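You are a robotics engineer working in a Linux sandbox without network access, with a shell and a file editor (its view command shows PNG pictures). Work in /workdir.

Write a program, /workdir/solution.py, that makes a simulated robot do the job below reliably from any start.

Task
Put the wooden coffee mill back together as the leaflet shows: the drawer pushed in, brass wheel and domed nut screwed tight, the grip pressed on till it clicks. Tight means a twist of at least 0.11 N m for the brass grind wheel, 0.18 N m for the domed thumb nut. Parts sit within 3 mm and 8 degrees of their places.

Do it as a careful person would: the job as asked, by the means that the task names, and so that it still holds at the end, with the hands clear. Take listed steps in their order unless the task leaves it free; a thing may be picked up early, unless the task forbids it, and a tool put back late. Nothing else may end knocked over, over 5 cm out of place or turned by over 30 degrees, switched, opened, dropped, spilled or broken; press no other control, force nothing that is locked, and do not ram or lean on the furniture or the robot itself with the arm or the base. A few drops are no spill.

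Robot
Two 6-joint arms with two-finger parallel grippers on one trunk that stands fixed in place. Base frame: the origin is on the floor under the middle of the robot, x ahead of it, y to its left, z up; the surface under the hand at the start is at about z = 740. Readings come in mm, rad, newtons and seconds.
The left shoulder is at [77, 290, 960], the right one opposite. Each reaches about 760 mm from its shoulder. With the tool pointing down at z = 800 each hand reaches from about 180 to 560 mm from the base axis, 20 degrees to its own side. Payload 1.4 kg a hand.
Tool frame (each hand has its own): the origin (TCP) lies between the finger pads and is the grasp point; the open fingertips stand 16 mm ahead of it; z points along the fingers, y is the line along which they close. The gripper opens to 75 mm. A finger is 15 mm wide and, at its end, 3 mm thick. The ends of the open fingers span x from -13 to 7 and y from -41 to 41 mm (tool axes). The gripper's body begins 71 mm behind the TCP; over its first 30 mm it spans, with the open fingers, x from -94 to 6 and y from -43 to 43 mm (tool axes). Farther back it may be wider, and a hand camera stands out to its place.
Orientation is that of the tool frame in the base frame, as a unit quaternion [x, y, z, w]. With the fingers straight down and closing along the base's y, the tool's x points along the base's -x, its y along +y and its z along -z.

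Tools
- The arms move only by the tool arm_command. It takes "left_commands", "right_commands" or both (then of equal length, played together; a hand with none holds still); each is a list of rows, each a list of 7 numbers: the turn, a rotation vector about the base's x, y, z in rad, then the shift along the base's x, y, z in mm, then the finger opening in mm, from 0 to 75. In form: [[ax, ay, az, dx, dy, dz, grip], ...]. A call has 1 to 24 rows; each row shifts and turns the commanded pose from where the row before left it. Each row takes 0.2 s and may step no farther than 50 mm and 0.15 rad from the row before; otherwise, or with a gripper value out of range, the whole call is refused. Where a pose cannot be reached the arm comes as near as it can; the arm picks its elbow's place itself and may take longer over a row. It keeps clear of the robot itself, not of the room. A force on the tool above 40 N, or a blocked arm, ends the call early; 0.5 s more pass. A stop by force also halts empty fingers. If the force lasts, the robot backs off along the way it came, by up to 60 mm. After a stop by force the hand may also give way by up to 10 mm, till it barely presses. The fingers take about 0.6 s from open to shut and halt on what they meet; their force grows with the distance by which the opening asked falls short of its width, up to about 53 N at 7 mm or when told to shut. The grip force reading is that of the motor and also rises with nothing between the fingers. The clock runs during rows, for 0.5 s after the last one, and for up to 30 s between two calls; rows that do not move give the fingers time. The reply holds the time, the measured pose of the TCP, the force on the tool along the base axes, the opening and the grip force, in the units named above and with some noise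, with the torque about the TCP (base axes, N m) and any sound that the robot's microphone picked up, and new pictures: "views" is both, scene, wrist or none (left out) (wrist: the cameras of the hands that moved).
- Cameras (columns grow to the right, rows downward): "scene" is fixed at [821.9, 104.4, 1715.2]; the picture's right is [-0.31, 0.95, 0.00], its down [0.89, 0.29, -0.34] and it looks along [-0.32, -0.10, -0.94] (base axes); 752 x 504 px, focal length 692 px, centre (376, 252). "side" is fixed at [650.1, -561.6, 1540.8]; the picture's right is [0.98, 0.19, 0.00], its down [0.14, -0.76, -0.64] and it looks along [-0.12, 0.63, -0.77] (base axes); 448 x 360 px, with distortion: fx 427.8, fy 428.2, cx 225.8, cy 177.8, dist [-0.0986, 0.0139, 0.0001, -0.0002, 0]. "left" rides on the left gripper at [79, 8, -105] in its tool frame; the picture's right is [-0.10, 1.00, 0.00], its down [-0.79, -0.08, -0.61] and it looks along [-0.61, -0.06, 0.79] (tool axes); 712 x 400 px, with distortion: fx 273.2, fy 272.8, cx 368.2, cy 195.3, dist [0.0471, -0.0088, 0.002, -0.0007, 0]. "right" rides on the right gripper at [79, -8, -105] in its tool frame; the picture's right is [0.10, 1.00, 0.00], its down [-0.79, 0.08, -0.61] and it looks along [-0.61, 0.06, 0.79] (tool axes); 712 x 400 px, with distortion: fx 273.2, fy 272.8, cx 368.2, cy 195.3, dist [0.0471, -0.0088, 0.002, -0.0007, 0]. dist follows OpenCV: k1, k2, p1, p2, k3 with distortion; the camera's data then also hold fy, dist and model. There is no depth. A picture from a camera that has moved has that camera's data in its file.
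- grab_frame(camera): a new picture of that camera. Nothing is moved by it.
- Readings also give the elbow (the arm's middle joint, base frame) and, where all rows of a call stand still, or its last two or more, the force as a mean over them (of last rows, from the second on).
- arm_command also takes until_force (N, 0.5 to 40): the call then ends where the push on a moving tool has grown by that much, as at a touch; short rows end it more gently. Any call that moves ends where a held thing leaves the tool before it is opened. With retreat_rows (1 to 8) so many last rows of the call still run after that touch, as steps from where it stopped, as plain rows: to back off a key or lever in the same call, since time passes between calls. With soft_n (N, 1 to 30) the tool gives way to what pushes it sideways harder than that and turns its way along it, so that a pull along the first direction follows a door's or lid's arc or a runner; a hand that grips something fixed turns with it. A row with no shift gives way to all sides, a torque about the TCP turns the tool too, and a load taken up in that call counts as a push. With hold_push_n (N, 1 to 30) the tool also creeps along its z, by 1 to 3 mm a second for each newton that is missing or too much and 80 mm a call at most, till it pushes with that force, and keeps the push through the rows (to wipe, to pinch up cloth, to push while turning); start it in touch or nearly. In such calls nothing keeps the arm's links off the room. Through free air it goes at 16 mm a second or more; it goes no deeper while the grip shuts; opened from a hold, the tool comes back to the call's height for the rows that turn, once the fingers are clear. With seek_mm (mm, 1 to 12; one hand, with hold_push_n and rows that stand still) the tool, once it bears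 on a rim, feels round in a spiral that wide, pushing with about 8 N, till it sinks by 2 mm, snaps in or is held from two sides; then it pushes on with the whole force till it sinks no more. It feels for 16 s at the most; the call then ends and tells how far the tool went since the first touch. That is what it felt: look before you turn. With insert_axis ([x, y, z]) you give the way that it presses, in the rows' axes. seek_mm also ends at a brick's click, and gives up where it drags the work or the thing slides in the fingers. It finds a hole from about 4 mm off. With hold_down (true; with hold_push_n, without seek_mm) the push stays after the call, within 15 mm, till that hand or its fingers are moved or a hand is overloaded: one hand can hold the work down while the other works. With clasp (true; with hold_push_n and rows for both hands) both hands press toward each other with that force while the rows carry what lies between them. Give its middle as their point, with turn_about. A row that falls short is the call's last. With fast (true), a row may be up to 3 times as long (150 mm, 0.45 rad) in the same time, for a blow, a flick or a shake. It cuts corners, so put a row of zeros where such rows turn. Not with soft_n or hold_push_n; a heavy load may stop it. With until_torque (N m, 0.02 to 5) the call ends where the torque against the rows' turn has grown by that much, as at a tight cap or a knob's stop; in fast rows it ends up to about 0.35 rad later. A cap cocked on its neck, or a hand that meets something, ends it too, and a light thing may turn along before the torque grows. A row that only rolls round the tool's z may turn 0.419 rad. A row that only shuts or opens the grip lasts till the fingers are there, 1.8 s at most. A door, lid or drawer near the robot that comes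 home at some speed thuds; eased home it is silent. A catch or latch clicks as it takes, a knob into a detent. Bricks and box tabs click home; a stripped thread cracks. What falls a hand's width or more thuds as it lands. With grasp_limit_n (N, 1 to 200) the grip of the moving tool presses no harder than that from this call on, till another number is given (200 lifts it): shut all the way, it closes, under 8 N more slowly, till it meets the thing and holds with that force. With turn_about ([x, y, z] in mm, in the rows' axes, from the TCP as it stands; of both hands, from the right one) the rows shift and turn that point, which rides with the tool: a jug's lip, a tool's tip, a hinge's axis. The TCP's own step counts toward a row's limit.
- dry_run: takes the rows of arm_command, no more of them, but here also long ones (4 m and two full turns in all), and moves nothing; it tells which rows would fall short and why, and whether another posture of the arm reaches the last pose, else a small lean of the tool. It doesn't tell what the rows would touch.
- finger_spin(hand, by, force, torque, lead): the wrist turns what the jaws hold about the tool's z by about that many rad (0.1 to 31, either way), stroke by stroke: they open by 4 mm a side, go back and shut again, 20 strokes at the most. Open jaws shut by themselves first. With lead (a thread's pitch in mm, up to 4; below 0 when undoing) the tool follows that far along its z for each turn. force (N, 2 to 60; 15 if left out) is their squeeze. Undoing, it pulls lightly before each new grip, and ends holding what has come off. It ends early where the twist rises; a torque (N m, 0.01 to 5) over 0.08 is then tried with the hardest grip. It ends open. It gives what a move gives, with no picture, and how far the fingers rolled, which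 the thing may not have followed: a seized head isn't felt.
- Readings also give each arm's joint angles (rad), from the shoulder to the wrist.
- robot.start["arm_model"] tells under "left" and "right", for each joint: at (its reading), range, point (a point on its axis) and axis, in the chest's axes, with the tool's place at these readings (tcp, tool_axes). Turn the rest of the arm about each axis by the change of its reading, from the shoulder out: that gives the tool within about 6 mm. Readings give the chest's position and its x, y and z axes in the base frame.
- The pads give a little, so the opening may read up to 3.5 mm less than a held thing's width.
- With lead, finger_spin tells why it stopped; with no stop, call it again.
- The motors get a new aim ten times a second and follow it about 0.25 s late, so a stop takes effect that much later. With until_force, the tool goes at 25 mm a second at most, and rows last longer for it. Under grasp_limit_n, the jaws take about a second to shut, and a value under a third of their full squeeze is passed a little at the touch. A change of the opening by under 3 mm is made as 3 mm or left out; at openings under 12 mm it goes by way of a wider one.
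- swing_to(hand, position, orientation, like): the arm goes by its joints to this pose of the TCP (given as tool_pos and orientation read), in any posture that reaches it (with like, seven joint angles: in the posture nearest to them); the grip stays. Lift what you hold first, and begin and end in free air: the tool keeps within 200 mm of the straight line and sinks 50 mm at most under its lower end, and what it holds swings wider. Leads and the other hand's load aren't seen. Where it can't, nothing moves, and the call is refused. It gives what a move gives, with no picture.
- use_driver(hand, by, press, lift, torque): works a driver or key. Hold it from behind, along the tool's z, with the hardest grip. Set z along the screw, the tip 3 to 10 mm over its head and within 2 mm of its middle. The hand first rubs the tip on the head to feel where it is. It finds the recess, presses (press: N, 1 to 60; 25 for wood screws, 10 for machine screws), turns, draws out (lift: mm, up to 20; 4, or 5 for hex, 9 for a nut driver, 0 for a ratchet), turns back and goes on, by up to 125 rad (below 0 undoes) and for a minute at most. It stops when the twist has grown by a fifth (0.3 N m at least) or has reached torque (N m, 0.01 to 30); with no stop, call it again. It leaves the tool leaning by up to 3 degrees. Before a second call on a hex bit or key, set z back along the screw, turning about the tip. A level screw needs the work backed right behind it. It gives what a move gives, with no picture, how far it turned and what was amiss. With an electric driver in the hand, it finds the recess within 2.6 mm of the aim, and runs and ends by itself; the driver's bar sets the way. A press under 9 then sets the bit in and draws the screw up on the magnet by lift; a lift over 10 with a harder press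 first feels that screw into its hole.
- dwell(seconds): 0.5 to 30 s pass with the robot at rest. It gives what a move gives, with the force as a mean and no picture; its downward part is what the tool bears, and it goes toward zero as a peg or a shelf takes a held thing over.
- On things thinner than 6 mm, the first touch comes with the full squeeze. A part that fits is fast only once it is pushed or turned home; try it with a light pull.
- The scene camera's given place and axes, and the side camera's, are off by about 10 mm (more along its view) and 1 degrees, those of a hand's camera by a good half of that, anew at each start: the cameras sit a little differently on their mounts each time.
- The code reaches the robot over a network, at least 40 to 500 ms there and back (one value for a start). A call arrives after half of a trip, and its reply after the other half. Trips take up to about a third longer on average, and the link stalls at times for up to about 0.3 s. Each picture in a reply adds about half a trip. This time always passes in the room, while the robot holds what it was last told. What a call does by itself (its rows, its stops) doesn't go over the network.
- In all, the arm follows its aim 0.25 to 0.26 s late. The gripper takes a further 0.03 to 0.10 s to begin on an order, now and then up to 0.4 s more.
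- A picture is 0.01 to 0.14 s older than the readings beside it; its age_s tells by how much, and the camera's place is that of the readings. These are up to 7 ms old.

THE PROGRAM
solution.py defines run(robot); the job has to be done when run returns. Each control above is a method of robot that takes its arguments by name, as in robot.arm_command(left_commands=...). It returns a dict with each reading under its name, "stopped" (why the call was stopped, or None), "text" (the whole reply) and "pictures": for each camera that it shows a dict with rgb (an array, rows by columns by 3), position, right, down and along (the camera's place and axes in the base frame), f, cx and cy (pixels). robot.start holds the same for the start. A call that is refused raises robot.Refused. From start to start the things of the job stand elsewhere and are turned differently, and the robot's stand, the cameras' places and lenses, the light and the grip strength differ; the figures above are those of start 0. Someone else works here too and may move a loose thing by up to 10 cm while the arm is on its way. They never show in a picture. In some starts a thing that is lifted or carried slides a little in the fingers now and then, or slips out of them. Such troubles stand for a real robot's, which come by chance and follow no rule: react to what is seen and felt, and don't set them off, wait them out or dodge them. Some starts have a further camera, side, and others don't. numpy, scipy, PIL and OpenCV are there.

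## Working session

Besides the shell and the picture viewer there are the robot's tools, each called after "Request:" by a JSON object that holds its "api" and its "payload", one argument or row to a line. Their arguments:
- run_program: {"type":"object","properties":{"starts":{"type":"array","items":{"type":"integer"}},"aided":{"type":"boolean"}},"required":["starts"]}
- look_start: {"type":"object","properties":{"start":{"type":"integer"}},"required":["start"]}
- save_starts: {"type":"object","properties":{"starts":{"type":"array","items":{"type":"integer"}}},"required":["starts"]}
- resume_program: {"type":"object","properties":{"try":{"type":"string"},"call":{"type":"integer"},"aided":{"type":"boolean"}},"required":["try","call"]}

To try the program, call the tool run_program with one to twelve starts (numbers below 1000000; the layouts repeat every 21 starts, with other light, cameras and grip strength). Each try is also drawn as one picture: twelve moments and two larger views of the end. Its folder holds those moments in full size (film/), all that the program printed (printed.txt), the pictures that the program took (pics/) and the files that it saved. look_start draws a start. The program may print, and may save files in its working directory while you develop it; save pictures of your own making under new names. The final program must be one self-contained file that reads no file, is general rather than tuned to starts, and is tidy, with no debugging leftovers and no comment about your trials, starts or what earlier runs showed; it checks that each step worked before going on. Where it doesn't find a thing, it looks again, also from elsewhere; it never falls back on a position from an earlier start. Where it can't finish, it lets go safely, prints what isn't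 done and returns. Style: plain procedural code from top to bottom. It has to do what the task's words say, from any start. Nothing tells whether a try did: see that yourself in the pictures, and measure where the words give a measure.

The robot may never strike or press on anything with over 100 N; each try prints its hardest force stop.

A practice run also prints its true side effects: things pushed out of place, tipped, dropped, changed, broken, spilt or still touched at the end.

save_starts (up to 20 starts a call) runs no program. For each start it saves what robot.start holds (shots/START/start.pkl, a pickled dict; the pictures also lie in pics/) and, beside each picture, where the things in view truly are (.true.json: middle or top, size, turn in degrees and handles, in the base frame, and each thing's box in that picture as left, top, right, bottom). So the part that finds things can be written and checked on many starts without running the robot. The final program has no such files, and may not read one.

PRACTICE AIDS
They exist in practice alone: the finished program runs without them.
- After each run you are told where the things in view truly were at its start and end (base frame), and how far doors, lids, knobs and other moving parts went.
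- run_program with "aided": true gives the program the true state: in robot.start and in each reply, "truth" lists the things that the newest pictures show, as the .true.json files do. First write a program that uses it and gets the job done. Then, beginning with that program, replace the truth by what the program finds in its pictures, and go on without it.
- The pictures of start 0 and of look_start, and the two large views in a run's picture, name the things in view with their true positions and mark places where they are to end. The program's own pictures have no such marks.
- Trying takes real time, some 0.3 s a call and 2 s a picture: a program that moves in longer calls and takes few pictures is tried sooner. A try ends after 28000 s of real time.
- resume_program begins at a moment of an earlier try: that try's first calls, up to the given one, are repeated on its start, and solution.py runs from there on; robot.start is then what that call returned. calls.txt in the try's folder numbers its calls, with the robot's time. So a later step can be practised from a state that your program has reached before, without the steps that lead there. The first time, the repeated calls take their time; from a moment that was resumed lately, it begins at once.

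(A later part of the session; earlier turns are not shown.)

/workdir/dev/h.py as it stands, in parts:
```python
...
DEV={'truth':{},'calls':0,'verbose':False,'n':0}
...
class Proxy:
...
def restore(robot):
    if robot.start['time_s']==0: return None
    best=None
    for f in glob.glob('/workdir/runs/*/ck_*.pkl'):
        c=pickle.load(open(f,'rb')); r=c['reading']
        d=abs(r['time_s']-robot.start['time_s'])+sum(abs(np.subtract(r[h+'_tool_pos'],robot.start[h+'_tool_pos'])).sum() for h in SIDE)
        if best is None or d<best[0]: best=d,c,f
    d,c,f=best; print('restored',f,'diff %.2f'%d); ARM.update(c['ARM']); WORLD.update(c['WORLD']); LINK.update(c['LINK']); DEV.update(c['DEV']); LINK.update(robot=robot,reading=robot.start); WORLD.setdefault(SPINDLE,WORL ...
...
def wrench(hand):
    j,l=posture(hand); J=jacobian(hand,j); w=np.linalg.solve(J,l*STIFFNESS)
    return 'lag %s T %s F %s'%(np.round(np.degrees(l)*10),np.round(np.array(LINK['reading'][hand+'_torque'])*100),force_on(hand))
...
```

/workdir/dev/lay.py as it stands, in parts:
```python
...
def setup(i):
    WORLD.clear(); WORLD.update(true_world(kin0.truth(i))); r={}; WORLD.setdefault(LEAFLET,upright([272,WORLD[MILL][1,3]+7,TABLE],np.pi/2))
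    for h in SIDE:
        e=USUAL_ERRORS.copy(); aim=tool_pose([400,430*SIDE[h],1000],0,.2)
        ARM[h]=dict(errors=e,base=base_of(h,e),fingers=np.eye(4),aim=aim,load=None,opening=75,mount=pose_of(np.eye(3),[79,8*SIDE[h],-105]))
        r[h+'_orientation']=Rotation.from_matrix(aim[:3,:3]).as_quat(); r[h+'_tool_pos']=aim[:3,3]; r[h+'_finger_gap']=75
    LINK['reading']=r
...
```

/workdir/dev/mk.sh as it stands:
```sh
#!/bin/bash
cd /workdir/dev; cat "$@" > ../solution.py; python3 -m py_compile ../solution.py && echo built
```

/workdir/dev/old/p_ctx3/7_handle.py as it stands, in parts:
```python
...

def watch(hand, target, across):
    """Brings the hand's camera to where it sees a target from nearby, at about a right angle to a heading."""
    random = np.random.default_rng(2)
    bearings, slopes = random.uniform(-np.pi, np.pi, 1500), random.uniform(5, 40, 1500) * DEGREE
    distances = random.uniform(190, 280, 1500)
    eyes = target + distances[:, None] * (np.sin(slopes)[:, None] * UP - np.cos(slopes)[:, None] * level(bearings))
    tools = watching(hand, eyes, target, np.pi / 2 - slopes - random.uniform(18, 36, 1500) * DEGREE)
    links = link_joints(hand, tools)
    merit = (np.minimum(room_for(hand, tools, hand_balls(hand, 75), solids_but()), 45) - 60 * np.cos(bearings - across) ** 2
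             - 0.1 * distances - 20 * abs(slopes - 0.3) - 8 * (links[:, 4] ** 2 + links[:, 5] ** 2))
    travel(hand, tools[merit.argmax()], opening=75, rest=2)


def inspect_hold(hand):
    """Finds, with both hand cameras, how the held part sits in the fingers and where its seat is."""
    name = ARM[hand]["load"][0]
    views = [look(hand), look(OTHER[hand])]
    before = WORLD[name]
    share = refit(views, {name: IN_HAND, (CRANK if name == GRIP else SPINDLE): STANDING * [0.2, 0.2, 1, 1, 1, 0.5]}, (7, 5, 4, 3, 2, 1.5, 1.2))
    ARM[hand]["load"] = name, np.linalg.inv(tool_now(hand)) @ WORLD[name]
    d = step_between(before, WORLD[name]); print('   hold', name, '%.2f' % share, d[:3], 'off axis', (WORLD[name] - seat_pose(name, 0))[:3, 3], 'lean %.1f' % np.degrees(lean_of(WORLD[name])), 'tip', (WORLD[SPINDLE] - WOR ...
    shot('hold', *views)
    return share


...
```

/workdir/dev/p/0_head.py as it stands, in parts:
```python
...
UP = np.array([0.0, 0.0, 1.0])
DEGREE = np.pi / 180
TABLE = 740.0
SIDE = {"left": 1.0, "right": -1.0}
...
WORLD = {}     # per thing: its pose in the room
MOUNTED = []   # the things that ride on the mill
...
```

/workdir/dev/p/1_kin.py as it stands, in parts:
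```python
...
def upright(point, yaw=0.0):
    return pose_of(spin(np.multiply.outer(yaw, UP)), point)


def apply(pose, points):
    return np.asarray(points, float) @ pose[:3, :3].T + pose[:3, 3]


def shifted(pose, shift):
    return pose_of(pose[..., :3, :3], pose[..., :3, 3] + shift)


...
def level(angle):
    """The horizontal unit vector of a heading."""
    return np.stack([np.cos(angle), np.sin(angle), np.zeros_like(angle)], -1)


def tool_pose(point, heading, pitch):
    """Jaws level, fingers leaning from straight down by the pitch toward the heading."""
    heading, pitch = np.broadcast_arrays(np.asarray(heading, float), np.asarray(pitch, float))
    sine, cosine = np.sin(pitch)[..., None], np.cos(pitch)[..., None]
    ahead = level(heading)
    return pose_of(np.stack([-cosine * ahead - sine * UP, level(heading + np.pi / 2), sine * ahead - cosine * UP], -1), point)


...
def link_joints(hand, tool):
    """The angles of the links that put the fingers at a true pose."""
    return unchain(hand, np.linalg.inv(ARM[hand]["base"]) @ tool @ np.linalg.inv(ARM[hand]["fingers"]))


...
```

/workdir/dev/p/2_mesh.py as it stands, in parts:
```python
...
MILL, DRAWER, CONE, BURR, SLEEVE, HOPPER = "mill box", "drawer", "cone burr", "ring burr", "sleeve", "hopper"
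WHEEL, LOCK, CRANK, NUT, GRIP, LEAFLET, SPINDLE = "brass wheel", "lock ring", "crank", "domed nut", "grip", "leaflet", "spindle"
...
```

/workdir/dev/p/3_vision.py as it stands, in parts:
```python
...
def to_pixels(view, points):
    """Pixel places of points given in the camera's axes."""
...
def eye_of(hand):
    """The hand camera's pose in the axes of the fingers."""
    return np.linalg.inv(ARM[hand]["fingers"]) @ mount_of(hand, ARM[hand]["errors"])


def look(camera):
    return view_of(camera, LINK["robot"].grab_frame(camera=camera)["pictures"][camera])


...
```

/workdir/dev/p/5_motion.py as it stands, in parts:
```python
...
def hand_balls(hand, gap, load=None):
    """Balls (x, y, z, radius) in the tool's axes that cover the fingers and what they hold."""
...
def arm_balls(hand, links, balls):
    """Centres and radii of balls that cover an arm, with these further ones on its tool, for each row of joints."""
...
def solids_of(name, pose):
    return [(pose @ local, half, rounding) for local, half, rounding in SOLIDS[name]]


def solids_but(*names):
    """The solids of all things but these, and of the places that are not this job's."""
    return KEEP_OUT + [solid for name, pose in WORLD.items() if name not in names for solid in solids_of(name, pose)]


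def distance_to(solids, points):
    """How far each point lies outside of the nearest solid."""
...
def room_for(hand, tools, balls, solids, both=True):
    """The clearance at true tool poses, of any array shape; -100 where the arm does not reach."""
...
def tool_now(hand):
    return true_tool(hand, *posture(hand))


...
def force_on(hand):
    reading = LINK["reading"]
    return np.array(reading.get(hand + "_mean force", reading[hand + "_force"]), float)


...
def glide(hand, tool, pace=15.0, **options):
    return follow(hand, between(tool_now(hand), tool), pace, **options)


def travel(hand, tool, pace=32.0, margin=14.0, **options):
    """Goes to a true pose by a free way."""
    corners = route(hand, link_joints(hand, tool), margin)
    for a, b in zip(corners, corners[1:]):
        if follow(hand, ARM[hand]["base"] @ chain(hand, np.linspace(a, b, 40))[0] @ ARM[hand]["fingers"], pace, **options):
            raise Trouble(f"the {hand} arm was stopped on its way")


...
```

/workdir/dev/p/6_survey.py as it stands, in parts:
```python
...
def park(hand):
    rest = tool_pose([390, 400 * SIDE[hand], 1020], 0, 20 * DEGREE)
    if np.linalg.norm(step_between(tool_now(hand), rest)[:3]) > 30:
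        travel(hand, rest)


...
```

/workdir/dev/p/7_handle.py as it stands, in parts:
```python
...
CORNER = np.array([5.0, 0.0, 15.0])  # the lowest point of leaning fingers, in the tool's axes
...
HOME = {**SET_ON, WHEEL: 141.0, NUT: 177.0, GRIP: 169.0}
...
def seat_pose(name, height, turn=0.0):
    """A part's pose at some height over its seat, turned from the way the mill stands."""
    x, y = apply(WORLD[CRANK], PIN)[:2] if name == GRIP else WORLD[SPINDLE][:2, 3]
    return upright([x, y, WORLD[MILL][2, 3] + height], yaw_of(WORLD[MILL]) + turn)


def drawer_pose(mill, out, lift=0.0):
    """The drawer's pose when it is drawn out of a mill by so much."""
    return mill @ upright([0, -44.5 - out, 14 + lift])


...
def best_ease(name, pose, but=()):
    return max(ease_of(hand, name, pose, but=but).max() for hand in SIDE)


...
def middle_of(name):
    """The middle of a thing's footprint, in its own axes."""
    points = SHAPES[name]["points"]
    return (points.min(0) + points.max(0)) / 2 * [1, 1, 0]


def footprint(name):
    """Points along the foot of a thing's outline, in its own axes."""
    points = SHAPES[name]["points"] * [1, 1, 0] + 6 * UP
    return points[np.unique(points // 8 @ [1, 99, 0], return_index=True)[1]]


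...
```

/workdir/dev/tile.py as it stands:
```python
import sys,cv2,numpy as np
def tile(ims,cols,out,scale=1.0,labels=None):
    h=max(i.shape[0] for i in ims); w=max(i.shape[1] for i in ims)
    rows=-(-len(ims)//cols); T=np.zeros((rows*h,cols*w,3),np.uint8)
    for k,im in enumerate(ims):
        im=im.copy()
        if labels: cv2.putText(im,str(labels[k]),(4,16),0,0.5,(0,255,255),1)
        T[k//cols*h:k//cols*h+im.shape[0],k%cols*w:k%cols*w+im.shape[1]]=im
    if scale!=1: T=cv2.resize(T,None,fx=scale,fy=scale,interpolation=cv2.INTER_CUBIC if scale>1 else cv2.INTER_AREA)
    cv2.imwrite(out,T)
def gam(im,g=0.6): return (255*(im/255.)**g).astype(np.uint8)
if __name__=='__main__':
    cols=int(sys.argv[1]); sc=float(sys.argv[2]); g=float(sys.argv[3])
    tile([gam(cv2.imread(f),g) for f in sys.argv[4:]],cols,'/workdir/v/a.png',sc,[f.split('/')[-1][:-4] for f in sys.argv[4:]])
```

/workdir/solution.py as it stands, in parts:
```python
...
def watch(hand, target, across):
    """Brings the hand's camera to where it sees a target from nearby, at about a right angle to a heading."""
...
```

```bash
cd /workdir/dev; cat > t16.py <<'E'
from maps import *
def prep(i,n):
    setup(i); WORLD[SPINDLE]=WORLD[MILL]; MOUNTED[:]=[SPINDLE]
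    for m in (DRAWER,CONE,BURR,SLEEVE,HOPPER,WHEEL,LOCK,CRANK,NUT,GRIP):
        if m==n: break
        WORLD[m]=drawer_pose(WORLD[MILL],0) if m==DRAWER else seat_pose(m,HOME[m]); MOUNTED.append(m)
if __name__=='__main__':
  for i,name in ((2,NUT),(18,NUT),(0,NUT),(13,DRAWER)):
    prep(i,name); print(i,name,WORLD[name][:2,3],WORLD[MILL][:2,3],WORLD[LEAFLET][:2,3])
    pose, others = WORLD[name], solids_but(name)
    middle, foot = apply(pose, middle_of(name)), apply(pose, footprint(name))
    aside, pitches, rolls = (values.ravel() * DEGREE for values in np.meshgrid([-100,-90, -80, 80,90, 100], np.arange(20, 72, 5), np.arange(-105,106,15)))
    for bearing in np.arange(0,360,20)*DEGREE:
        way=level(bearing); out='%3.0f'%np.degrees(bearing); length=45
        behind = next(step for step in range(0, 99, 2) if distance_to(solids_of(name, pose), middle + 6 * UP - way * np.arange(step, 99)[:, None]).min() > 13)
        tools = tool_pose(middle + 7 * level(bearing + aside) - behind * way, bearing + aside, pitches) @ upright(np.zeros(3), rolls) @ upright([2, 0, -15])
        tools = shifted(tools, (2.5 + 7 * abs(tools[:, 2, :1])) * UP)
        for hand in SIDE:
            balls=hand_balls(hand,0)
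            R=np.array([room_for(hand, shifted(tools, shift), balls, others, False) for shift in (0*UP,45 * UP,  (length + 9) * way, (length + 9) * way + 45 * UP)]+ [room_for(hand, tools, balls, solids_but(), False)])
            k=R.min(0).argmax(); out+=' | %s %s %s'%(hand[0],R[:,k].round(),np.degrees([aside[k],pitches[k],rolls[k]]))
        print(out,behind,'ease %.0f'%best_ease(name,shifted(pose,length*way)))
E
python3 t16.py 2>&1 | grep -v '^... | l \[-100.*r \[-100' 
```

```text
2 domed nut [661. -20.] [452.  -7.] [261. -10.]
 20 | l [ 5. 13.  5. 15.  5.] [-90.  60.  45.] | r [-100. -100. -100. -100. -100.] [-100.   20. -105.] 28 ease -909
 40 | l [ 4. 10.  9. 19. -1.] [ -80.   50. -105.] | r [-100. -100. -100. -100. -100.] [-100.   20. -105.] 28 ease -901
 60 | l [-5. -2.  9. 13. -5.] [ -90.   40. -105.] | r [-26.   2. -21. -27. -26.] [-80.  60.  45.] 28 ease 123
 80 | l [-9. -6.  9. 13. -9.] [-100.   45.  -90.] | r [ -4.  11. -23. -12.  -4.] [-80.  50.  75.] 26 ease 127
100 | l [-19. -20.  -9.   4. -19.] [-100.   45.  -75.] | r [ -8.   6. -13.  -4.  -8.] [-80.  55.  75.] 26 ease 127
120 | l [-42. -25. -44. -32. -42.] [-100.   65.  -75.] | r [ 9. 16. -2.  4.  4.] [-80.  50. 105.] 26 ease 127
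140 | l [-100. -100. -100. -100. -100.] [-100.   20. -105.] | r [ 9. 15.  1.  8.  6.] [-90.  50. 105.] 28 ease 126
160 | l [-100. -100. -100. -100. -100.] [-100.   20. -105.] | r [ 5.  9.  3. 11. -1.] [-90.  60. -45.] 28 ease 122
200 | l [-2. 20. -2.  1. -3.] [90. 70. 60.] | r [-100. -100. -100. -100. -100.] [-100.   20. -105.] 28 ease 125
220 | l [ 9. 19.  6. 10.  6.] [ 100.   50. -105.] | r [-100. -100. -100. -100. -100.] [-100.   20. -105.] 28 ease 126
240 | l [ 4. 23.  4.  7.  4.] [  80.   55. -105.] | r [-20. -26. -26.   1. -20.] [100.  60.  45.] 28 ease 126
260 | l [  8.  12. -10.  -7.   4.] [ 80.  45. -90.] | r [-23. -11.  -3.  11. -23.] [100.  50.  75.] 26 ease 125
280 | l [-19.   4. -21. -21. -19.] [ 80.  50. -60.] | r [-12.  -5.  -8.   7. -12.] [100.  55.  75.] 26 ease 124
300 | l [-44. -32. -42. -25. -44.] [ 80.  65. -75.] | r [-3.  1.  9. 14. -6.] [100.  45. 105.] 28 ease 122
320 | l [-100. -100. -100. -100. -100.] [-100.   20. -105.] | r [-1.  5.  8. 11. -1.] [ 80.  45. 105.] 28 ease -900
340 | l [-100. -100. -100. -100. -100.] [-100.   20. -105.] | r [ 5. 13.  8. 13.  5.] [ 90.  65. -60.] 28 ease -904
18 domed nut [705.   9.] [455.   8.] [272.  15.]
 20 | l [-12.  -8.  -7.  -2. -12.] [-80.  70.  60.] | r [-100. -100. -100. -100. -100.] [-100.   20. -105.] 28 ease -1000
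 40 | l [-14. -11. -12.  -0. -14.] [-100.   70.   60.] | r [-100. -100. -100. -100. -100.] [-100.   20. -105.] 28 ease -1000
 60 | l [-10.  -9.  -8.   6. -10.] [-100.   65.  -75.] | r [-100. -100. -100. -100. -100.] [-100.   20. -105.] 28 ease -911
 80 | l [-22. -22. -10.  -6. -22.] [-100.   50.  -90.] | r [-17.   1. -25. -23. -17.] [-80.  65.  45.] 26 ease -905
100 | l [-23. -24. -24. -12. -23.] [-100.   60.  -60.] | r [ 8. 19. -7. -0.  4.] [-80.  60.  90.] 26 ease -901
120 | l [-100. -100. -100. -100. -100.] [-100.   20. -105.] | r [ 4. 28.  3. 13.  4.] [-80.  65.  75.] 26 ease -901
140 | l [-100. -100. -100. -100. -100.] [-100.   20. -105.] | r [ 0. 13.  0. 12. -1.] [-80.  65. -90.] 28 ease -901
160 | l [-100. -100. -100. -100. -100.] [-100.   20. -105.] | r [-5. 18. -5. 15. -5.] [-100.   70.  -75.] 28 ease -901
200 | l [ -7.  -2. -11.  -8.  -7.] [100.  70.  60.] | r [-100. -100. -100. -100. -100.] [-100.   20. -105.] 28 ease 123
220 | l [-13.   0. -13. -11. -13.] [80. 70. 60.] | r [-100. -100. -100. -100. -100.] [-100.   20. -105.] 28 ease 127
240 | l [ -6.   6. -10.  -8.  -6.] [ 80.  65. -75.] | r [-100. -100. -100. -100. -100.] [-100.   20. -105.] 28 ease 128
260 | l [-10.  -6. -22. -23. -10.] [ 80.  50. -90.] | r [-25. -19.  -2.   5. -25.] [100.  60.  75.] 26 ease 124
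280 | l [-23. -13. -24. -23. -23.] [ 80.  55. -90.] | r [-7.  0. -6. 19. -7.] [100.  60. 105.] 26 ease -901
300 | l [-100. -100. -100. -100. -100.] [-100.   20. -105.] | r [ 2.  8.  4. 23. -3.] [ 90.  55. 105.] 28 ease -917
320 | l [-100. -100. -100. -100. -100.] [-100.   20. -105.] | r [ 6. 11.  8. 20.  6.] [100.  65. -60.] 28 ease -1000
340 | l [-100. -100. -100. -100. -100.] [-100.   20. -105.] | r [ 0. 14.  0. 15.  0.] [ 80.  65. -90.] 28 ease -1000
0 domed nut [619.  -1.] [503. -16.] [271.  70.]
  0 | l [ -7.   2. -27. -27.  -7.] [-80.  60.  30.] | r [-18. -13.  -2.   8. -18.] [ 90.  70. -60.] 28 ease 127
 20 | l [-17. -13. -16.  11. -17.] [-80.  60.  15.] | r [-100. -100. -100. -100. -100.] [-100.   20. -105.] 28 ease 121
 40 | l [-16.  -5. -14.   5. -16.] [-90.  55. -45.] | r [-100. -100. -100. -100. -100.] [-100.   20. -105.] 28 ease 120
 60 | l [-14. -14.   2.  20. -14.] [-100.   50.  -30.] | r [-38. -30. -33. -26. -38.] [-80.  65.   0.] 28 ease 122
 80 | l [-20. -10. -15.   5. -20.] [-100.   40.   15.] | r [-22.  -7. -16.  -4. -22.] [-80.  35.  60.] 26 ease 123
100 | l [-23. -12. -21. -15. -23.] [-100.   35.  -75.] | r [-14. -14. -17.  -6. -14.] [-80.  30.  75.] 26 ease 124
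120 | l [-36. -19. -36. -20. -36.] [-100.   45.  -60.] | r [-10.  13. -15.  -9. -10.] [-80.  40.   0.] 28 ease -901
140 | l [-100. -100. -100. -100. -100.] [-100.   20. -105.] | r [  4.  34. -15. -11.   4.] [-80.  50.  30.] 28 ease -909
160 | l [-100. -100. -100. -100. -100.] [-100.   20. -105.] | r [ -5.  13. -13. -13.  -5.] [-90.  70.  75.] 28 ease -911
180 | l [-23. -26. -17. -10. -23.] [90. 70. 60.] | r [ -2.   7. -16. -13.  -3.] [-90.  70. -60.] 28 ease -917
200 | l [-16.  10. -17. -11. -16.] [100.  60.  15.] | r [-100. -100. -100. -100. -100.] [-100.   20. -105.] 28 ease -917
220 | l [-15.   4. -16.  -3. -15.] [ 90.  55. -45.] | r [-100. -100. -100. -100. -100.] [-100.   20. -105.] 28 ease -916
240 | l [  2.  19. -13. -13.   2.] [ 80.  50. -30.] | r [-33. -25. -38. -28. -33.] [100.  65.   0.] 28 ease -909
260 | l [-15.   3. -20. -11. -15.] [80. 40. 15.] | r [-16.  -5. -22.  -9. -16.] [100.  35.  60.] 26 ease -904
280 | l [-21. -13. -23. -12. -21.] [ 80.  35. -75.] | r [-17.  -6. -13. -14. -17.] [100.  30.  75.] 26 ease 116
300 | l [-36. -20. -38. -17. -36.] [ 80.  45. -60.] | r [-16. -11. -10.  12. -16.] [100.  40.   0.] 28 ease 123
320 | l [-100. -100. -100. -100. -100.] [-100.   20. -105.] | r [-15. -13.   3.  33. -15.] [100.  50.  30.] 28 ease 126
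340 | l [-100. -100. -100. -100. -100.] [-100.   20. -105.] | r [-14. -14.  -5.  12. -14.] [90. 70. 75.] 28 ease 128
13 drawer [ 756.3 -103. ] [451.   3.] [272.  10.]
 60 | l [-100. -100. -100. -100. -100.] [-100.   20. -105.] | r [ 4. 16. -8. -2.  4.] [-80.  65.  75.] 56 ease -1000
 80 | l [-100. -100. -100. -100. -100.] [-100.   20. -105.] | r [ 8. 37.  8. 20.  6.] [-80.  55.  75.] 58 ease -1000
100 | l [-100. -100. -100. -100. -100.] [-100.   20. -105.] | r [ 8. 53.  8. 37.  5.] [-80.  60.  90.] 66 ease -1000
120 | l [-100. -100. -100. -100. -100.] [-100.   20. -105.] | r [-2. 43. -2. 31. -5.] [-80.  70. -60.] 66 ease -1000
280 | l [-100. -100. -100. -100. -100.] [-100.   20. -105.] | r [-3. 10. -3. 29. -6.] [100.  65.  60.] 66 ease -1000
300 | l [-100. -100. -100. -100. -100.] [-100.   20. -105.] | r [ 3.  8.  5. 22.  2.] [100.  60. -45.] 70 ease -1000
320 | l [-100. -100. -100. -100. -100.] [-100.   20. -105.] | r [ 5. 15.  5. 24.  5.] [ 80.  60. -45.] 66 ease -1000
```

```bash
cd /workdir/dev; cat > e18.py <<'E'
def run(robot):
    robot=Proxy(robot); done=restore(robot); hand='left'
    # camera against the table
    for pitch in (58,70):
        T=tool_pose([690,260,TABLE+60],0,pitch*DEGREE)@upright(-CORNER)
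        low=lambda T: apply(T,[84,8,-111])[2]-17-TABLE
        T=shifted(T,(12-low(T))*UP); travel(hand,shifted(T,20*UP),opening=20); glide(hand,T,5)
        for k in range(1,10):
            glide(hand,shifted(T,-3*k*UP),3,rest=2); N=tool_now(hand); print(pitch,'cmd %.1f got %.1f tip %.1f'%(low(T)-3*k,low(N),apply(N,CORNER)[2]-TABLE),wrench(hand))
        glide(hand,shifted(T,20*UP),8)
    # upper arm against the leaflet
    lf=solids_of(LEAFLET,WORLD[LEAFLET])
    def room(T):
        c,r=arm_balls(hand,link_joints(hand,T)[None],np.zeros((0,4))); d=distance_to(lf,c)[0]-r; k=d.argmin(); return '%.1f'%d[k],k,apply(np.linalg.inv(WORLD[LEAFLET]),c[0,k])
    y=110
    T=lambda y: tool_pose([700,y,TABLE+60],-25*DEGREE,58*DEGREE)@upright(-CORNER)
    travel(hand,T(110),opening=20)
    for y in range(90,-70,-10):
        glide(hand,T(y),5,rest=2); robot.grab_frame(camera='scene'); N=tool_now(hand); print(y,room(T(y))[0],room(N),(N-T(y))[:3,3],wrench(hand),DEV['truth'][LEAFLET]['centre'],DEV['truth'][LEAFLET]['yaw'],DEV['truth'][LEAFLET]['tilt'])
        if float(room(T(y))[0])<-16: break
    glide(hand,T(110))
E
./mk.sh p/*.py h.py e18.py
```

```text
built
```

Request:
{"api": "resume_program", "payload": {
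  "try": "030_start1",
  "call": 93,
  "aided": true
}}

```text
start 1: the program ran to its end; ended at 255 s after 48 calls; force stops 0; side effects: none; picture: runs/033_start1/film.png
truly, at the start (base frame, mm): table mill box middle [524.0, -15.0, 835.0], turned 87.0 degrees; cone burr middle [518.0, -150.0, 753.0], turned 118.0 degrees; ring burr middle [438.0, -157.0, 750.0], turned 74.0 degrees; white sleeve middle [528.0, -219.0, 751.0], turned 88.0 degrees; green hopper middle [437.0, -252.0, 764.0], turned 90.0 degrees; red lock ring middle [446.0, 145.0, 744.0], turned 80.0 degrees; black crank middle [547.0, 153.0, 751.0], turned 66.0 degrees; grounds tray middle [655.0, -159.0, 759.0], turned 21.0 degrees; brass grind wheel middle [458.0, 93.0, 746.0], turned 105.0 degrees; domed thumb nut middle [679.0, 117.0, 751.0], turned 68.0 degrees; wooden crank grip middle [734.0, 121.0, 759.0], turned 99.0 degrees; leaflet middle [261.0, -620.0, 873.0], turned 90.0 degrees; blue clock rim middle [490.0, -415.0, 749.0], turned 90.0 degrees; deck board middle [380.0, 730.0, 747.0], turned 180.0 degrees; tide clock case middle [515.0, -620.0, 760.0], turned 90.0 degrees
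truly, at the end (base frame, mm): table mill box middle [505.0, -3.0, 835.0], turned 51.0 degrees; cone burr middle [518.0, -150.0, 753.0], turned 118.0 degrees; ring burr middle [438.0, -157.0, 750.0], turned 74.0 degrees; white sleeve middle [528.0, -219.0, 751.0], turned 88.0 degrees; green hopper middle [437.0, -252.0, 764.0], turned 90.0 degrees; red lock ring middle [446.0, 145.0, 744.0], turned 80.0 degrees; black crank middle [547.0, 153.0, 751.0], turned 66.0 degrees; grounds tray middle [655.0, -159.0, 759.0], turned 21.0 degrees; brass grind wheel middle [458.0, 93.0, 746.0], turned 105.0 degrees; domed thumb nut middle [679.0, 117.0, 751.0], turned 68.0 degrees; wooden crank grip middle [734.0, 121.0, 759.0], turned 99.0 degrees; blue clock rim middle [490.0, -415.0, 749.0], turned 90.0 degrees; leaflet middle [261.0, -620.0, 873.0], turned 90.0 degrees; red clock hand middle [633.0, -393.0, 746.0], turned 160.0 degrees; tide clock case middle [515.0, -620.0, 760.0], turned 90.0 degrees; clock cell middle [644.0, -485.0, 755.0], turned 90.0 degrees
 1. -1.] F [-0.5 -0.2  0.4]
70 cmd -3.0 got -1.8 tip 46.5 lag [ 0.  4. -2. -2. -1. -0.] T [ 1.  2. -1.] F [-1.1 -0.2  0.5]
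70 cmd -6.0 got -3.5 tip 45.2 lag [ 1.  6. -2. -3. -1.  1.] T [1. 7. 3.] F [-1.   0.2  1.1]
70 cmd -9.0 got -3.9 tip 45.2 lag [ 0. 10. -3. -4. -2.  1.] T [-4. 43. -2.] F [-2.  -0.   2.5]
70 cmd -12.0 got -4.1 tip 45.0 lag [-0. 14. -3. -9. -2.  1.] T [-2. 82.  0.] F [-3.3  0.4  5. ]
70 cmd -15.0 got -4.2 tip 45.1 lag [  0.  18.  -3. -12.  -1.   1.] T [  1. 117.  -7.] F [-3.9  0.5  6.2]
90 20.9 ('21.5', np.int64(24), array([249.8,  60.6, 293.4])) [-0.7 -0.3  2.2] lag [-0.  7. -9.  6. -1. -0.] T [ 1. -1. -2.] F [-0.4  0.7  0.2] [269.0, 2.0, 873.0] 88.0 0
80 17.4 ('17.6', np.int64(24), array([246.9,  60. , 290.9])) [-0.   0.1  1.1] lag [-1.  4. -6.  5. -1. -0.] T [-1.  0.  2.] F [-0.7  0.6  0.3] [269.0, 2.0, 873.0] 88.0 0
70 13.8 ('14.2', np.int64(24), array([243.8,  60.2, 289.4])) [-0.4 -1.1  2.8] lag [ 0.  6. -5.  3.  0. -1.] T [ 1. -2. -1.] F [-1.3  0.7 -0.1] [269.0, 2.0, 873.0] 88.0 0
60 10.1 ('10.4', np.int64(24), array([240.8,  59.9, 286.9])) [-0.3 -0.3  1.4] lag [-0.  5. -6.  4. -2. -1.] T [ 0. -2. -2.] F [-1.8  0.7  0.1] [269.0, 2.0, 873.0] 88.0 0
50 6.3 ('6.9', np.int64(24), array([237.8,  60.1, 285.1])) [-0.9 -0.8  2.5] lag [ 0.  8. -9.  5. -1. -1.] T [ 1. -2. -3.] F [-1.6  0.8  0.5] [269.0, 2.0, 873.0] 88.0 0
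40 2.4 ('4.1', np.int64(24), array([235.8,  59.9, 283.1])) [1.4 2.2 5.9] lag [-2. 10. -9.  6. -1. -2.] T [ 1. -2. -3.] F [-1.5  0.8  0.2] [269.0, 2.0, 873.0] 88.0 0
   [131] {'the left upper arm leant on something, up to 6 N': ''}
30 -1.6 ('0.7', np.int64(24), array([233.2,  59.7, 280.8])) [ 3.3  3.2 10.6] lag [-3. 12. -3.  1. -2. -2.] T [ 0.  1. -3.] F [-2.6  1.4  0.7] [269.0, 2.0, 873.0] 88.0 0
   [133] {'the left upper arm leant on something, up to 9 N': ''}
20 -5.7 ('-4.7', np.int64(24), array([229.5,  59.2, 276.3])) [1.9 1.3 6.1] lag [-1.  7. -2.  1. -3.  1.] T [ 0. -3. -2.] F [-0.5  0.4  0.3] [269.0, 2.0, 873.0] 88.0 0
10 -9.7 ('-9.6', np.int64(24), array([226.3,  58.8, 271.6])) [ 1.5 -0.3  4. ] lag [-1.  3.  2. -0. -1.  2.] T [-1.  2. -1.] F [0.1 0.  0.2] [269.0, 2.0, 873.0] 88.0 0
0 -13.5 ('-13.2', np.int64(24), array([223.5,  58.6, 267.9])) [0.9 0.6 3.2] lag [-1.  5. -2.  1.  1. -0.] T [ 0. -2.  3.] F [-2.6  1.   0.6] [269.0, 2.0, 873.0] 88.0 0
-10 -16.7 ('-16.7', np.int64(24), array([220.3,  58.5, 263.1])) [ 1.1 -0.2  3.8] lag [-1.  4. -1.  1. -0. -0.] T [ 2. -1. -3.] F [-2.2  1.2  0.5] [269.0, 2.0, 873.0] 88.0 0
```

```bash
cd /workdir/runs; cat $(ls -d 0* | tail -1)/printed.txt | head -40
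```

```text
restored /workdir/runs/030_start1/ck_turned.pkl diff 0.30
58 cmd 9.0 got 9.5 tip 27.2 lag [ 1.  4. -3.  1. -2.  2.] T [-3. -1. -2.] F [-1.   0.4  0.4]
58 cmd 6.0 got 6.7 tip 24.6 lag [ 0.  4. -3.  2. -1.  1.] T [ 0. -1.  0.] F [-0.5 -0.1  0.2]
58 cmd 3.0 got 3.7 tip 21.6 lag [ 0.  4. -4.  3. -2.  1.] T [ 2.  2. -2.] F [-0.9  0.   0.9]
58 cmd 0.0 got 1.7 tip 19.9 lag [ 0.  6. -5.  4. -2.  1.] T [-1. -2.  2.] F [-0.5  0.2  0.7]
58 cmd -3.0 got -1.4 tip 16.5 lag [ 1.  6. -6.  3. -3.  1.] T [1. 1. 0.] F [-0.4  0.1  0.2]
58 cmd -6.0 got -4.5 tip 12.7 lag [ 1.  5. -3. -2. -4.  2.] T [-2.  0.  0.] F [-1.1  0.4  0.1]
58 cmd -9.0 got -6.5 tip 11.7 lag [ 1.  6. -3. -0. -3.  3.] T [1. 0. 0.] F [ 0.  -0.2  0.5]
58 cmd -12.0 got -7.9 tip 10.0 lag [ 0.  9. -5. -2. -2.  2.] T [-1. 49. -1.] F [-2.5  0.4  2.9]
58 cmd -15.0 got -7.8 tip 9.7 lag [  0.  12.  -3. -11.  -1.   2.] T [-1. 53. -2.] F [-2.8  0.1  3.8]
70 cmd 9.0 got 9.7 tip 58.4 lag [ 1.  3.  1. -1. -2. -1.] T [-2. -2.  2.] F [-0.8 -0.1  0.4]
70 cmd 6.0 got 8.2 tip 57.3 lag [ 1.  5. -2.  1. -5.  0.] T [-1.  2.  2.] F [-0.7  0.2  0.4]
70 cmd 3.0 got 5.7 tip 54.8 lag [ 1.  5.  0. -1. -3.  0.] T [-1.  3.  2.] F [0.1 0.1 0.1]
70 cmd 0.0 got 1.4 tip 50.1 lag [ 1.  4. -1. -1. -2. -0.] T [ 2.  1. -1.] F [-0.5 -0.2  0.4]
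70 cmd -3.0 got -1.8 tip 46.5 lag [ 0.  4. -2. -2. -1. -0.] T [ 1.  2. -1.] F [-1.1 -0.2  0.5]
70 cmd -6.0 got -3.5 tip 45.2 lag [ 1.  6. -2. -3. -1.  1.] T [1. 7. 3.] F [-1.   0.2  1.1]
70 cmd -9.0 got -3.9 tip 45.2 lag [ 0. 10. -3. -4. -2.  1.] T [-4. 43. -2.] F [-2.  -0.   2.5]
70 cmd -12.0 got -4.1 tip 45.0 lag [-0. 14. -3. -9. -2.  1.] T [-2. 82.  0.] F [-3.3  0.4  5. ]
70 cmd -15.0 got -4.2 tip 45.1 lag [  0.  18.  -3. -12.  -1.   1.] T [  1. 117.  -7.] F [-3.9  0.5  6.2]
90 20.9 ('21.5', np.int64(24), array([249.8,  60.6, 293.4])) [-0.7 -0.3  2.2] lag [-0.  7. -9.  6. -1. -0.] T [ 1. -1. -2.] F [-0.4  0.7  0.2] [269.0, 2.0, 873.0] 88.0 0
80 17.4 ('17.6', np.int64(24), array([246.9,  60. , 290.9])) [-0.   0.1  1.1] lag [-1.  4. -6.  5. -1. -0.] T [-1.  0.  2.] F [-0.7  0.6  0.3] [269.0, 2.0, 873.0] 88.0 0
70 13.8 ('14.2', np.int64(24), array([243.8,  60.2, 289.4])) [-0.4 -1.1  2.8] lag [ 0.  6. -5.  3.  0. -1.] T [ 1. -2. -1.] F [-1.3  0.7 -0.1] [269.0, 2.0, 873.0] 88.0 0
60 10.1 ('10.4', np.int64(24), array([240.8,  59.9, 286.9])) [-0.3 -0.3  1.4] lag [-0.  5. -6.  4. -2. -1.] T [ 0. -2. -2.] F [-1.8  0.7  0.1] [269.0, 2.0, 873.0] 88.0 0
50 6.3 ('6.9', np.int64(24), array([237.8,  60.1, 285.1])) [-0.9 -0.8  2.5] lag [ 0.  8. -9.  5. -1. -1.] T [ 1. -2. -3.] F [-1.6  0.8  0.5] [269.0, 2.0, 873.0] 88.0 0
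40 2.4 ('4.1', np.int64(24), array([235.8,  59.9, 283.1])) [1.4 2.2 5.9] lag [-2. 10. -9.  6. -1. -2.] T [ 1. -2. -3.] F [-1.5  0.8  0.2] [269.0, 2.0, 873.0] 88.0 0
   [131] {'the left upper arm leant on something, up to 6 N': ''}
30 -1.6 ('0.7', np.int64(24), array([233.2,  59.7, 280.8])) [ 3.3  3.2 10.6] lag [-3. 12. -3.  1. -2. -2.] T [ 0.  1. -3.] F [-2.6  1.4  0.7] [269.0, 2.0, 873.0] 88.0 0
   [133] {'the left upper arm leant on something, up to 9 N': ''}
20 -5.7 ('-4.7', np.int64(24), array([229.5,  59.2, 276.3])) [1.9 1.3 6.1] lag [-1.  7. -2.  1. -3.  1.] T [ 0. -3. -2.] F [-0.5  0.4  0.3] [269.0, 2.0, 873.0] 88.0 0
10 -9.7 ('-9.6', np.int64(24), array([226.3,  58.8, 271.6])) [ 1.5 -0.3  4. ] lag [-1.  3.  2. -0. -1.  2.] T [-1.  2. -1.] F [0.1 0.  0.2] [269.0, 2.0, 873.0] 88.0 0
0 -13.5 ('-13.2', np.int64(24), array([223.5,  58.6, 267.9])) [0.9 0.6 3.2] lag [-1.  5. -2.  1.  1. -0.] T [ 0. -2.  3.] F [-2.6  1.   0.6] [269.0, 2.0, 873.0] 88.0 0
-10 -16.7 ('-16.7', np.int64(24), array([220.3,  58.5, 263.1])) [ 1.1 -0.2  3.8] lag [-1.  4. -1.  1. -0. -0.] T [ 2. -1. -3.] F [-2.2  1.2  0.5] [269.0, 2.0, 873.0] 88.0 0
```

```bash
cd /workdir/dev; cat > e19.py <<'E'
def run(robot):
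    robot=Proxy(robot); done=restore(robot)
    for hand in SIDE:
      print(hand,eye_of(hand)[:3,3])
      for pitch in (57,63,72):
        T=tool_pose([720,260*SIDE[hand],TABLE+60],0,pitch*DEGREE)@upright(-CORNER)
        low=lambda T: apply(T,[102,8*SIDE[hand],-123])[2]-TABLE
        T=shifted(T,(8-low(T))*UP); travel(hand,shifted(T,20*UP),opening=20); glide(hand,T,5); out=''
        for k in range(2,7):
            glide(hand,shifted(T,-3*k*UP),3,rest=2); N=tool_now(hand); out+=' | %.1f %.1f tip %.1f F %.1f'%(low(T)-3*k,low(N),apply(N,CORNER)[2]-TABLE,force_on(hand)[2])
        print(pitch,out); glide(hand,shifted(T,20*UP),8)
      park(hand)
    T=tool_pose([640,130,TABLE+170],0,50*DEGREE); travel('left',T)
    for k,a in enumerate((0,0.8)):
        watch('right',apply(T,[84,0,-111]),a); v=look('right'); im=cv2.resize(v['rgb'][...,::-1],None,fx=3,fy=3,interpolation=cv2.INTER_CUBIC)
        N=tool_now('left')
        for p,c in (([102,8,-123],(0,0,255)),([79,8,-105],(0,255,0)),(eye_of('left')[:3,3],(255,0,0)),([0,0,0],(0,255,255))):
            q=to_pixels(v,apply(np.linalg.inv(v['pose'])@N,p))*3+1; cv2.circle(im,(int(q[0]),int(q[1])),3,c,-1)
        c,r=arm_balls('left',link_joints('left',N)[None],np.zeros((0,4))); L=apply(np.linalg.inv(v['pose']),c[0])
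        for q,l,rr in zip(to_pixels(v,L)*3+1,L,r):
            if l[2]>50: cv2.circle(im,(int(q[0]),int(q[1])),int(3*273*rr/l[2]),(255,0,255),1)
        cv2.imwrite('cam%d.jpg'%k,im)
E
./mk.sh p/*.py h.py e19.py
```

```text
built
```

Request:
{"api": "resume_program", "payload": {
  "try": "010_start7",
  "call": 76,
  "aided": true
}}

```text
start 7: the program crashed; ended at 248 s after 51 calls; force stops 0; side effects: none; picture: runs/034_start7/film.png
truly, at the start (base frame, mm): table mill box middle [471.0, -4.0, 835.0], turned 103.0 degrees; cone burr middle [550.0, -126.0, 753.0], turned 72.0 degrees; ring burr middle [470.0, -129.0, 750.0], turned 121.0 degrees; white sleeve middle [584.0, -198.0, 751.0], turned 61.0 degrees; green hopper middle [434.0, -252.0, 764.0], turned 94.0 degrees; red lock ring middle [405.0, 160.0, 744.0], turned 79.0 degrees; black crank middle [510.0, 205.0, 751.0], turned 122.0 degrees; grounds tray middle [688.0, -62.0, 759.0], turned 10.0 degrees; brass grind wheel middle [410.0, 109.0, 746.0], turned 76.0 degrees; domed thumb nut middle [622.0, 51.0, 751.0], turned 111.0 degrees; wooden crank grip middle [517.0, 122.0, 759.0], turned 70.0 degrees; leaflet middle [261.0, -620.0, 873.0], turned 90.0 degrees; leaflet middle [269.0, 3.0, 873.0], turned 91.0 degrees; blue clock rim middle [490.0, -415.0, 749.0], turned 90.0 degrees; tide clock case middle [515.0, -620.0, 760.0], turned 90.0 degrees; clock cell middle [644.0, -485.0, 755.0], turned 90.0 degrees
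truly, at the end (base frame, mm): table mill box middle [471.0, -4.0, 835.0], turned 103.0 degrees; cone burr middle [550.0, -126.0, 753.0], turned 72.0 degrees; ring burr middle [470.0, -129.0, 750.0], turned 121.0 degrees; white sleeve middle [584.0, -198.0, 751.0], turned 61.0 degrees; green hopper middle [434.0, -252.0, 764.0], turned 94.0 degrees; red lock ring middle [405.0, 160.0, 744.0], turned 79.0 degrees; black crank middle [510.0, 205.0, 751.0], turned 122.0 degrees; grounds tray middle [688.0, -62.0, 759.0], turned 10.0 degrees; brass grind wheel middle [410.0, 109.0, 746.0], turned 76.0 degrees; domed thumb nut middle [622.0, 51.0, 751.0], turned 111.0 degrees; wooden crank grip middle [517.0, 122.0, 759.0], turned 70.0 degrees; blue clock rim middle [490.0, -415.0, 749.0], turned 90.0 degrees; leaflet middle [261.0, -620.0, 873.0], turned 90.0 degrees; red clock hand middle [634.0, -393.0, 746.0], turned 160.0 degrees; tide clock case middle [515.0, -620.0, 760.0], turned 90.0 degrees; clock cell middle [644.0, -485.0, 755.0], turned 90.0 degrees
restored /workdir/runs/010_start7/ck_cal.pkl diff 0.40
left [  77.9   14.3 -105. ]
57  | 2.0 2.9 tip 10.4 F 0.5 | -1.0 -0.7 tip 6.0 F 2.5 | -4.0 -0.5 tip 5.7 F 1.1 | -7.0 -1.2 tip 5.5 F 4.1 | -10.0 -1.0 tip 5.2 F 4.5
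63  | 2.0 2.3 tip 26.8 F 0.2 | -1.0 -0.8 tip 23.7 F 2.6 | -4.0 -1.2 tip 23.3 F 2.6 | -7.0 -1.0 tip 23.5 F 2.7 | -10.0 -1.2 tip 24.3 F 5.4
72  | 2.0 0.5 tip 50.5 F 0.6 | -1.0 -0.4 tip 49.5 F 0.3 | -4.0 -1.1 tip 49.5 F 2.6 | -7.0 -1.4 tip 49.2 F 4.1 | -10.0 -1.4 tip 50.4 F 4.6
right [ 79.1  -7.5 -98.2]
57  | 2.0 2.8 tip 10.0 F 0.3 | -1.0 1.1 tip 7.9 F 0.2 | -4.0 -0.6 tip 6.5 F -0.0 | -7.0 -0.8 tip 6.3 F 2.8 | -10.0 -0.8 tip 5.9 F 4.4
63  | 2.0 3.8 tip 27.5 F 0.3 | -1.0 0.5 tip 24.2 F 0.7 | -4.0 -0.5 tip 23.5 F 1.7 | -7.0 -0.5 tip 23.5 F 2.4 | -10.0 -0.7 tip 23.3 F 5.6
72  | 2.0 2.6 tip 52.8 F 0.5 | -1.0 0.4 tip 50.1 F 0.4 | -4.0 -0.8 tip 49.4 F 0.7 | -7.0 -0.7 tip 50.8 F 3.5 | -10.0 -1.1 tip 50.5 F 4.4
Traceback (most recent call last):
  File "solution.py", line 1261, in run
    watch('right',apply(T,[84,0,-111]),a); v=look('right'); im=cv2.resize(v['rgb'][...,::-1],None,fx=3,fy=3,interpolation=cv2.INTER_CUBIC)
    ^^^^^
NameError: name 'watch' is not defined. Did you mean: 'pitch'?
```

```bash
cd /workdir/runs; d=$(ls -d 0* | tail -1); cd $d; python3 ../../dev/tile.py 1 0.7 0.6 cam*.jpg
```

```text
[ WARN:0@0.008] global loadsave.cpp:275 findDecoder imread_('cam*.jpg'): can't open/read file: check file path/integrity
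Traceback (most recent call last):
  File "/workdir/runs/034_start7/../../dev/tile.py", line 14, in <module>
    tile([gam(cv2.imread(f),g) for f in sys.argv[4:]],cols,'/workdir/v/a.png',sc,[f.split('/')[-1][:-4] for f in sys.argv[4:]])
          ~~~^^^^^^^^^^^^^^^^^
  File "/workdir/runs/034_start7/../../dev/tile.py", line 11, in gam
    def gam(im,g=0.6): return (255*(im/255.)**g).astype(np.uint8)
                                    ~~^~~~~
TypeError: unsupported operand type(s) for /: 'NoneType' and 'float'
```

View /workdir/v/a.png

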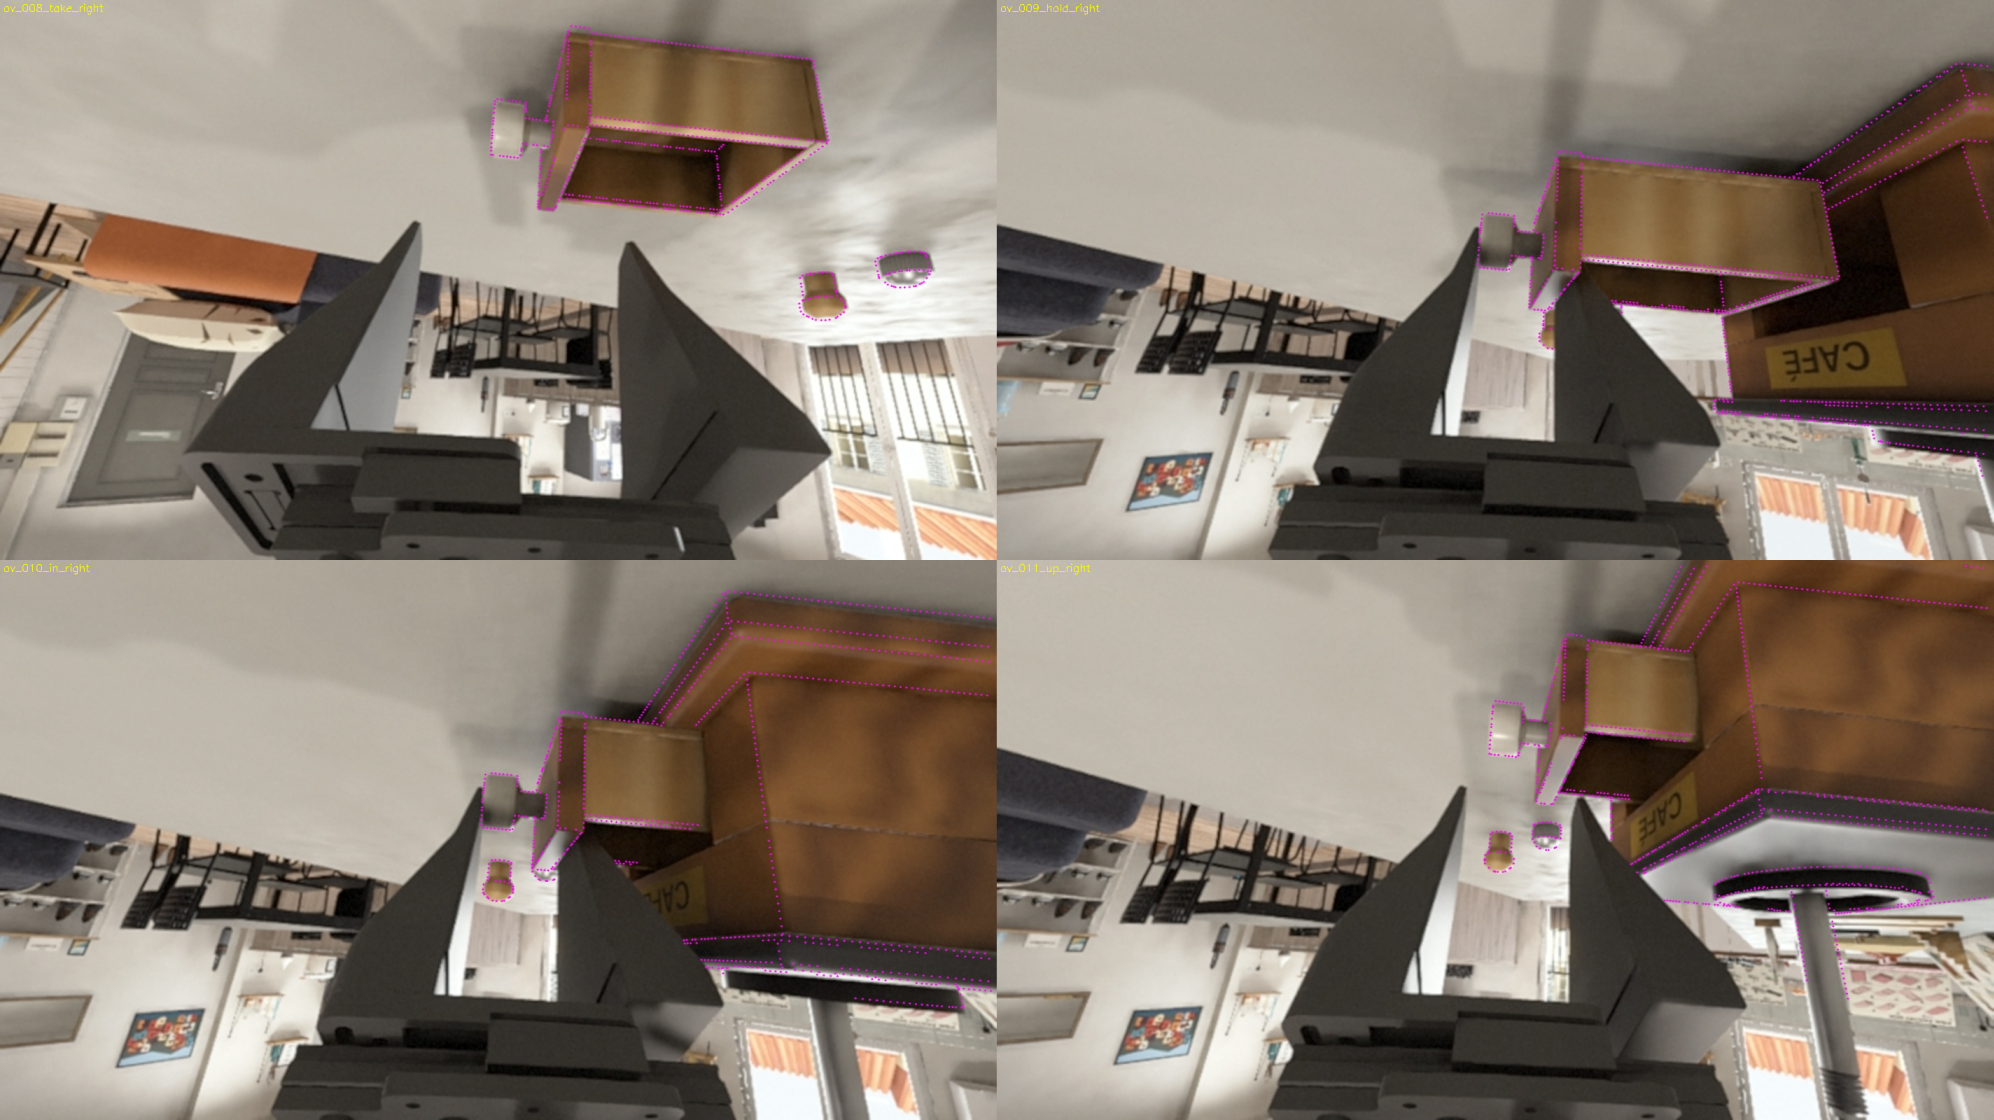

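```bash
cd /workdir/dev; python3 - <<'E'
s=open('old/p_ctx3/7_handle.py').read()
a=s.index('def watch('); b=s.index('def inspect_hold')
open('tmp_watch.py','w').write(s[a:b])
s=open('e19.py').read()
a=s.index('    for hand in SIDE:'); b=s.index('    T=tool_pose([640')
open('e19.py','w').write(s[:a]+s[b:].replace("(0,0.8)","(0,1.57)"))
E
./mk.sh p/*.py tmp_watch.py h.py e19.py
```

```text
built
```

Request:
{"api": "resume_program", "payload": {
  "try": "010_start7",
  "call": 76,
  "aided": true
}}

```text
start 7: the program ran to its end; ended at 151 s after 5 calls; force stops 0; side effects: none; picture: runs/035_start7/film.png
truly, at the start (base frame, mm): table mill box middle [471.0, -4.0, 835.0], turned 103.0 degrees; cone burr middle [550.0, -126.0, 753.0], turned 72.0 degrees; ring burr middle [470.0, -129.0, 750.0], turned 121.0 degrees; white sleeve middle [584.0, -198.0, 751.0], turned 61.0 degrees; green hopper middle [434.0, -252.0, 764.0], turned 94.0 degrees; red lock ring middle [405.0, 160.0, 744.0], turned 79.0 degrees; black crank middle [510.0, 205.0, 751.0], turned 122.0 degrees; grounds tray middle [688.0, -62.0, 759.0], turned 10.0 degrees; brass grind wheel middle [410.0, 109.0, 746.0], turned 76.0 degrees; domed thumb nut middle [622.0, 51.0, 751.0], turned 111.0 degrees; wooden crank grip middle [517.0, 122.0, 759.0], turned 70.0 degrees; leaflet middle [261.0, -620.0, 873.0], turned 90.0 degrees; leaflet middle [269.0, 3.0, 873.0], turned 91.0 degrees; blue clock rim middle [490.0, -415.0, 749.0], turned 90.0 degrees; tide clock case middle [515.0, -620.0, 760.0], turned 90.0 degrees; clock cell middle [644.0, -485.0, 755.0], turned 90.0 degrees
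truly, at the end (base frame, mm): table mill box middle [471.0, -4.0, 835.0], turned 103.0 degrees; cone burr middle [550.0, -126.0, 753.0], turned 72.0 degrees; ring burr middle [470.0, -129.0, 750.0], turned 121.0 degrees; white sleeve middle [584.0, -198.0, 751.0], turned 61.0 degrees; green hopper middle [434.0, -252.0, 764.0], turned 94.0 degrees; red lock ring middle [405.0, 160.0, 744.0], turned 79.0 degrees; black crank middle [510.0, 205.0, 751.0], turned 122.0 degrees; grounds tray middle [688.0, -62.0, 759.0], turned 10.0 degrees; brass grind wheel middle [410.0, 109.0, 746.0], turned 76.0 degrees; domed thumb nut middle [622.0, 51.0, 751.0], turned 111.0 degrees; wooden crank grip middle [517.0, 122.0, 759.0], turned 70.0 degrees; leaflet middle [269.0, 3.0, 873.0], turned 91.0 degrees
restored /workdir/runs/010_start7/ck_cal.pkl diff 0.40
```

```bash
cd /workdir/runs; d=$(ls -d 0* | tail -1); cd $d; python3 ../../dev/tile.py 1 0.7 0.6 cam*.jpg
```

```text
(no output)
```

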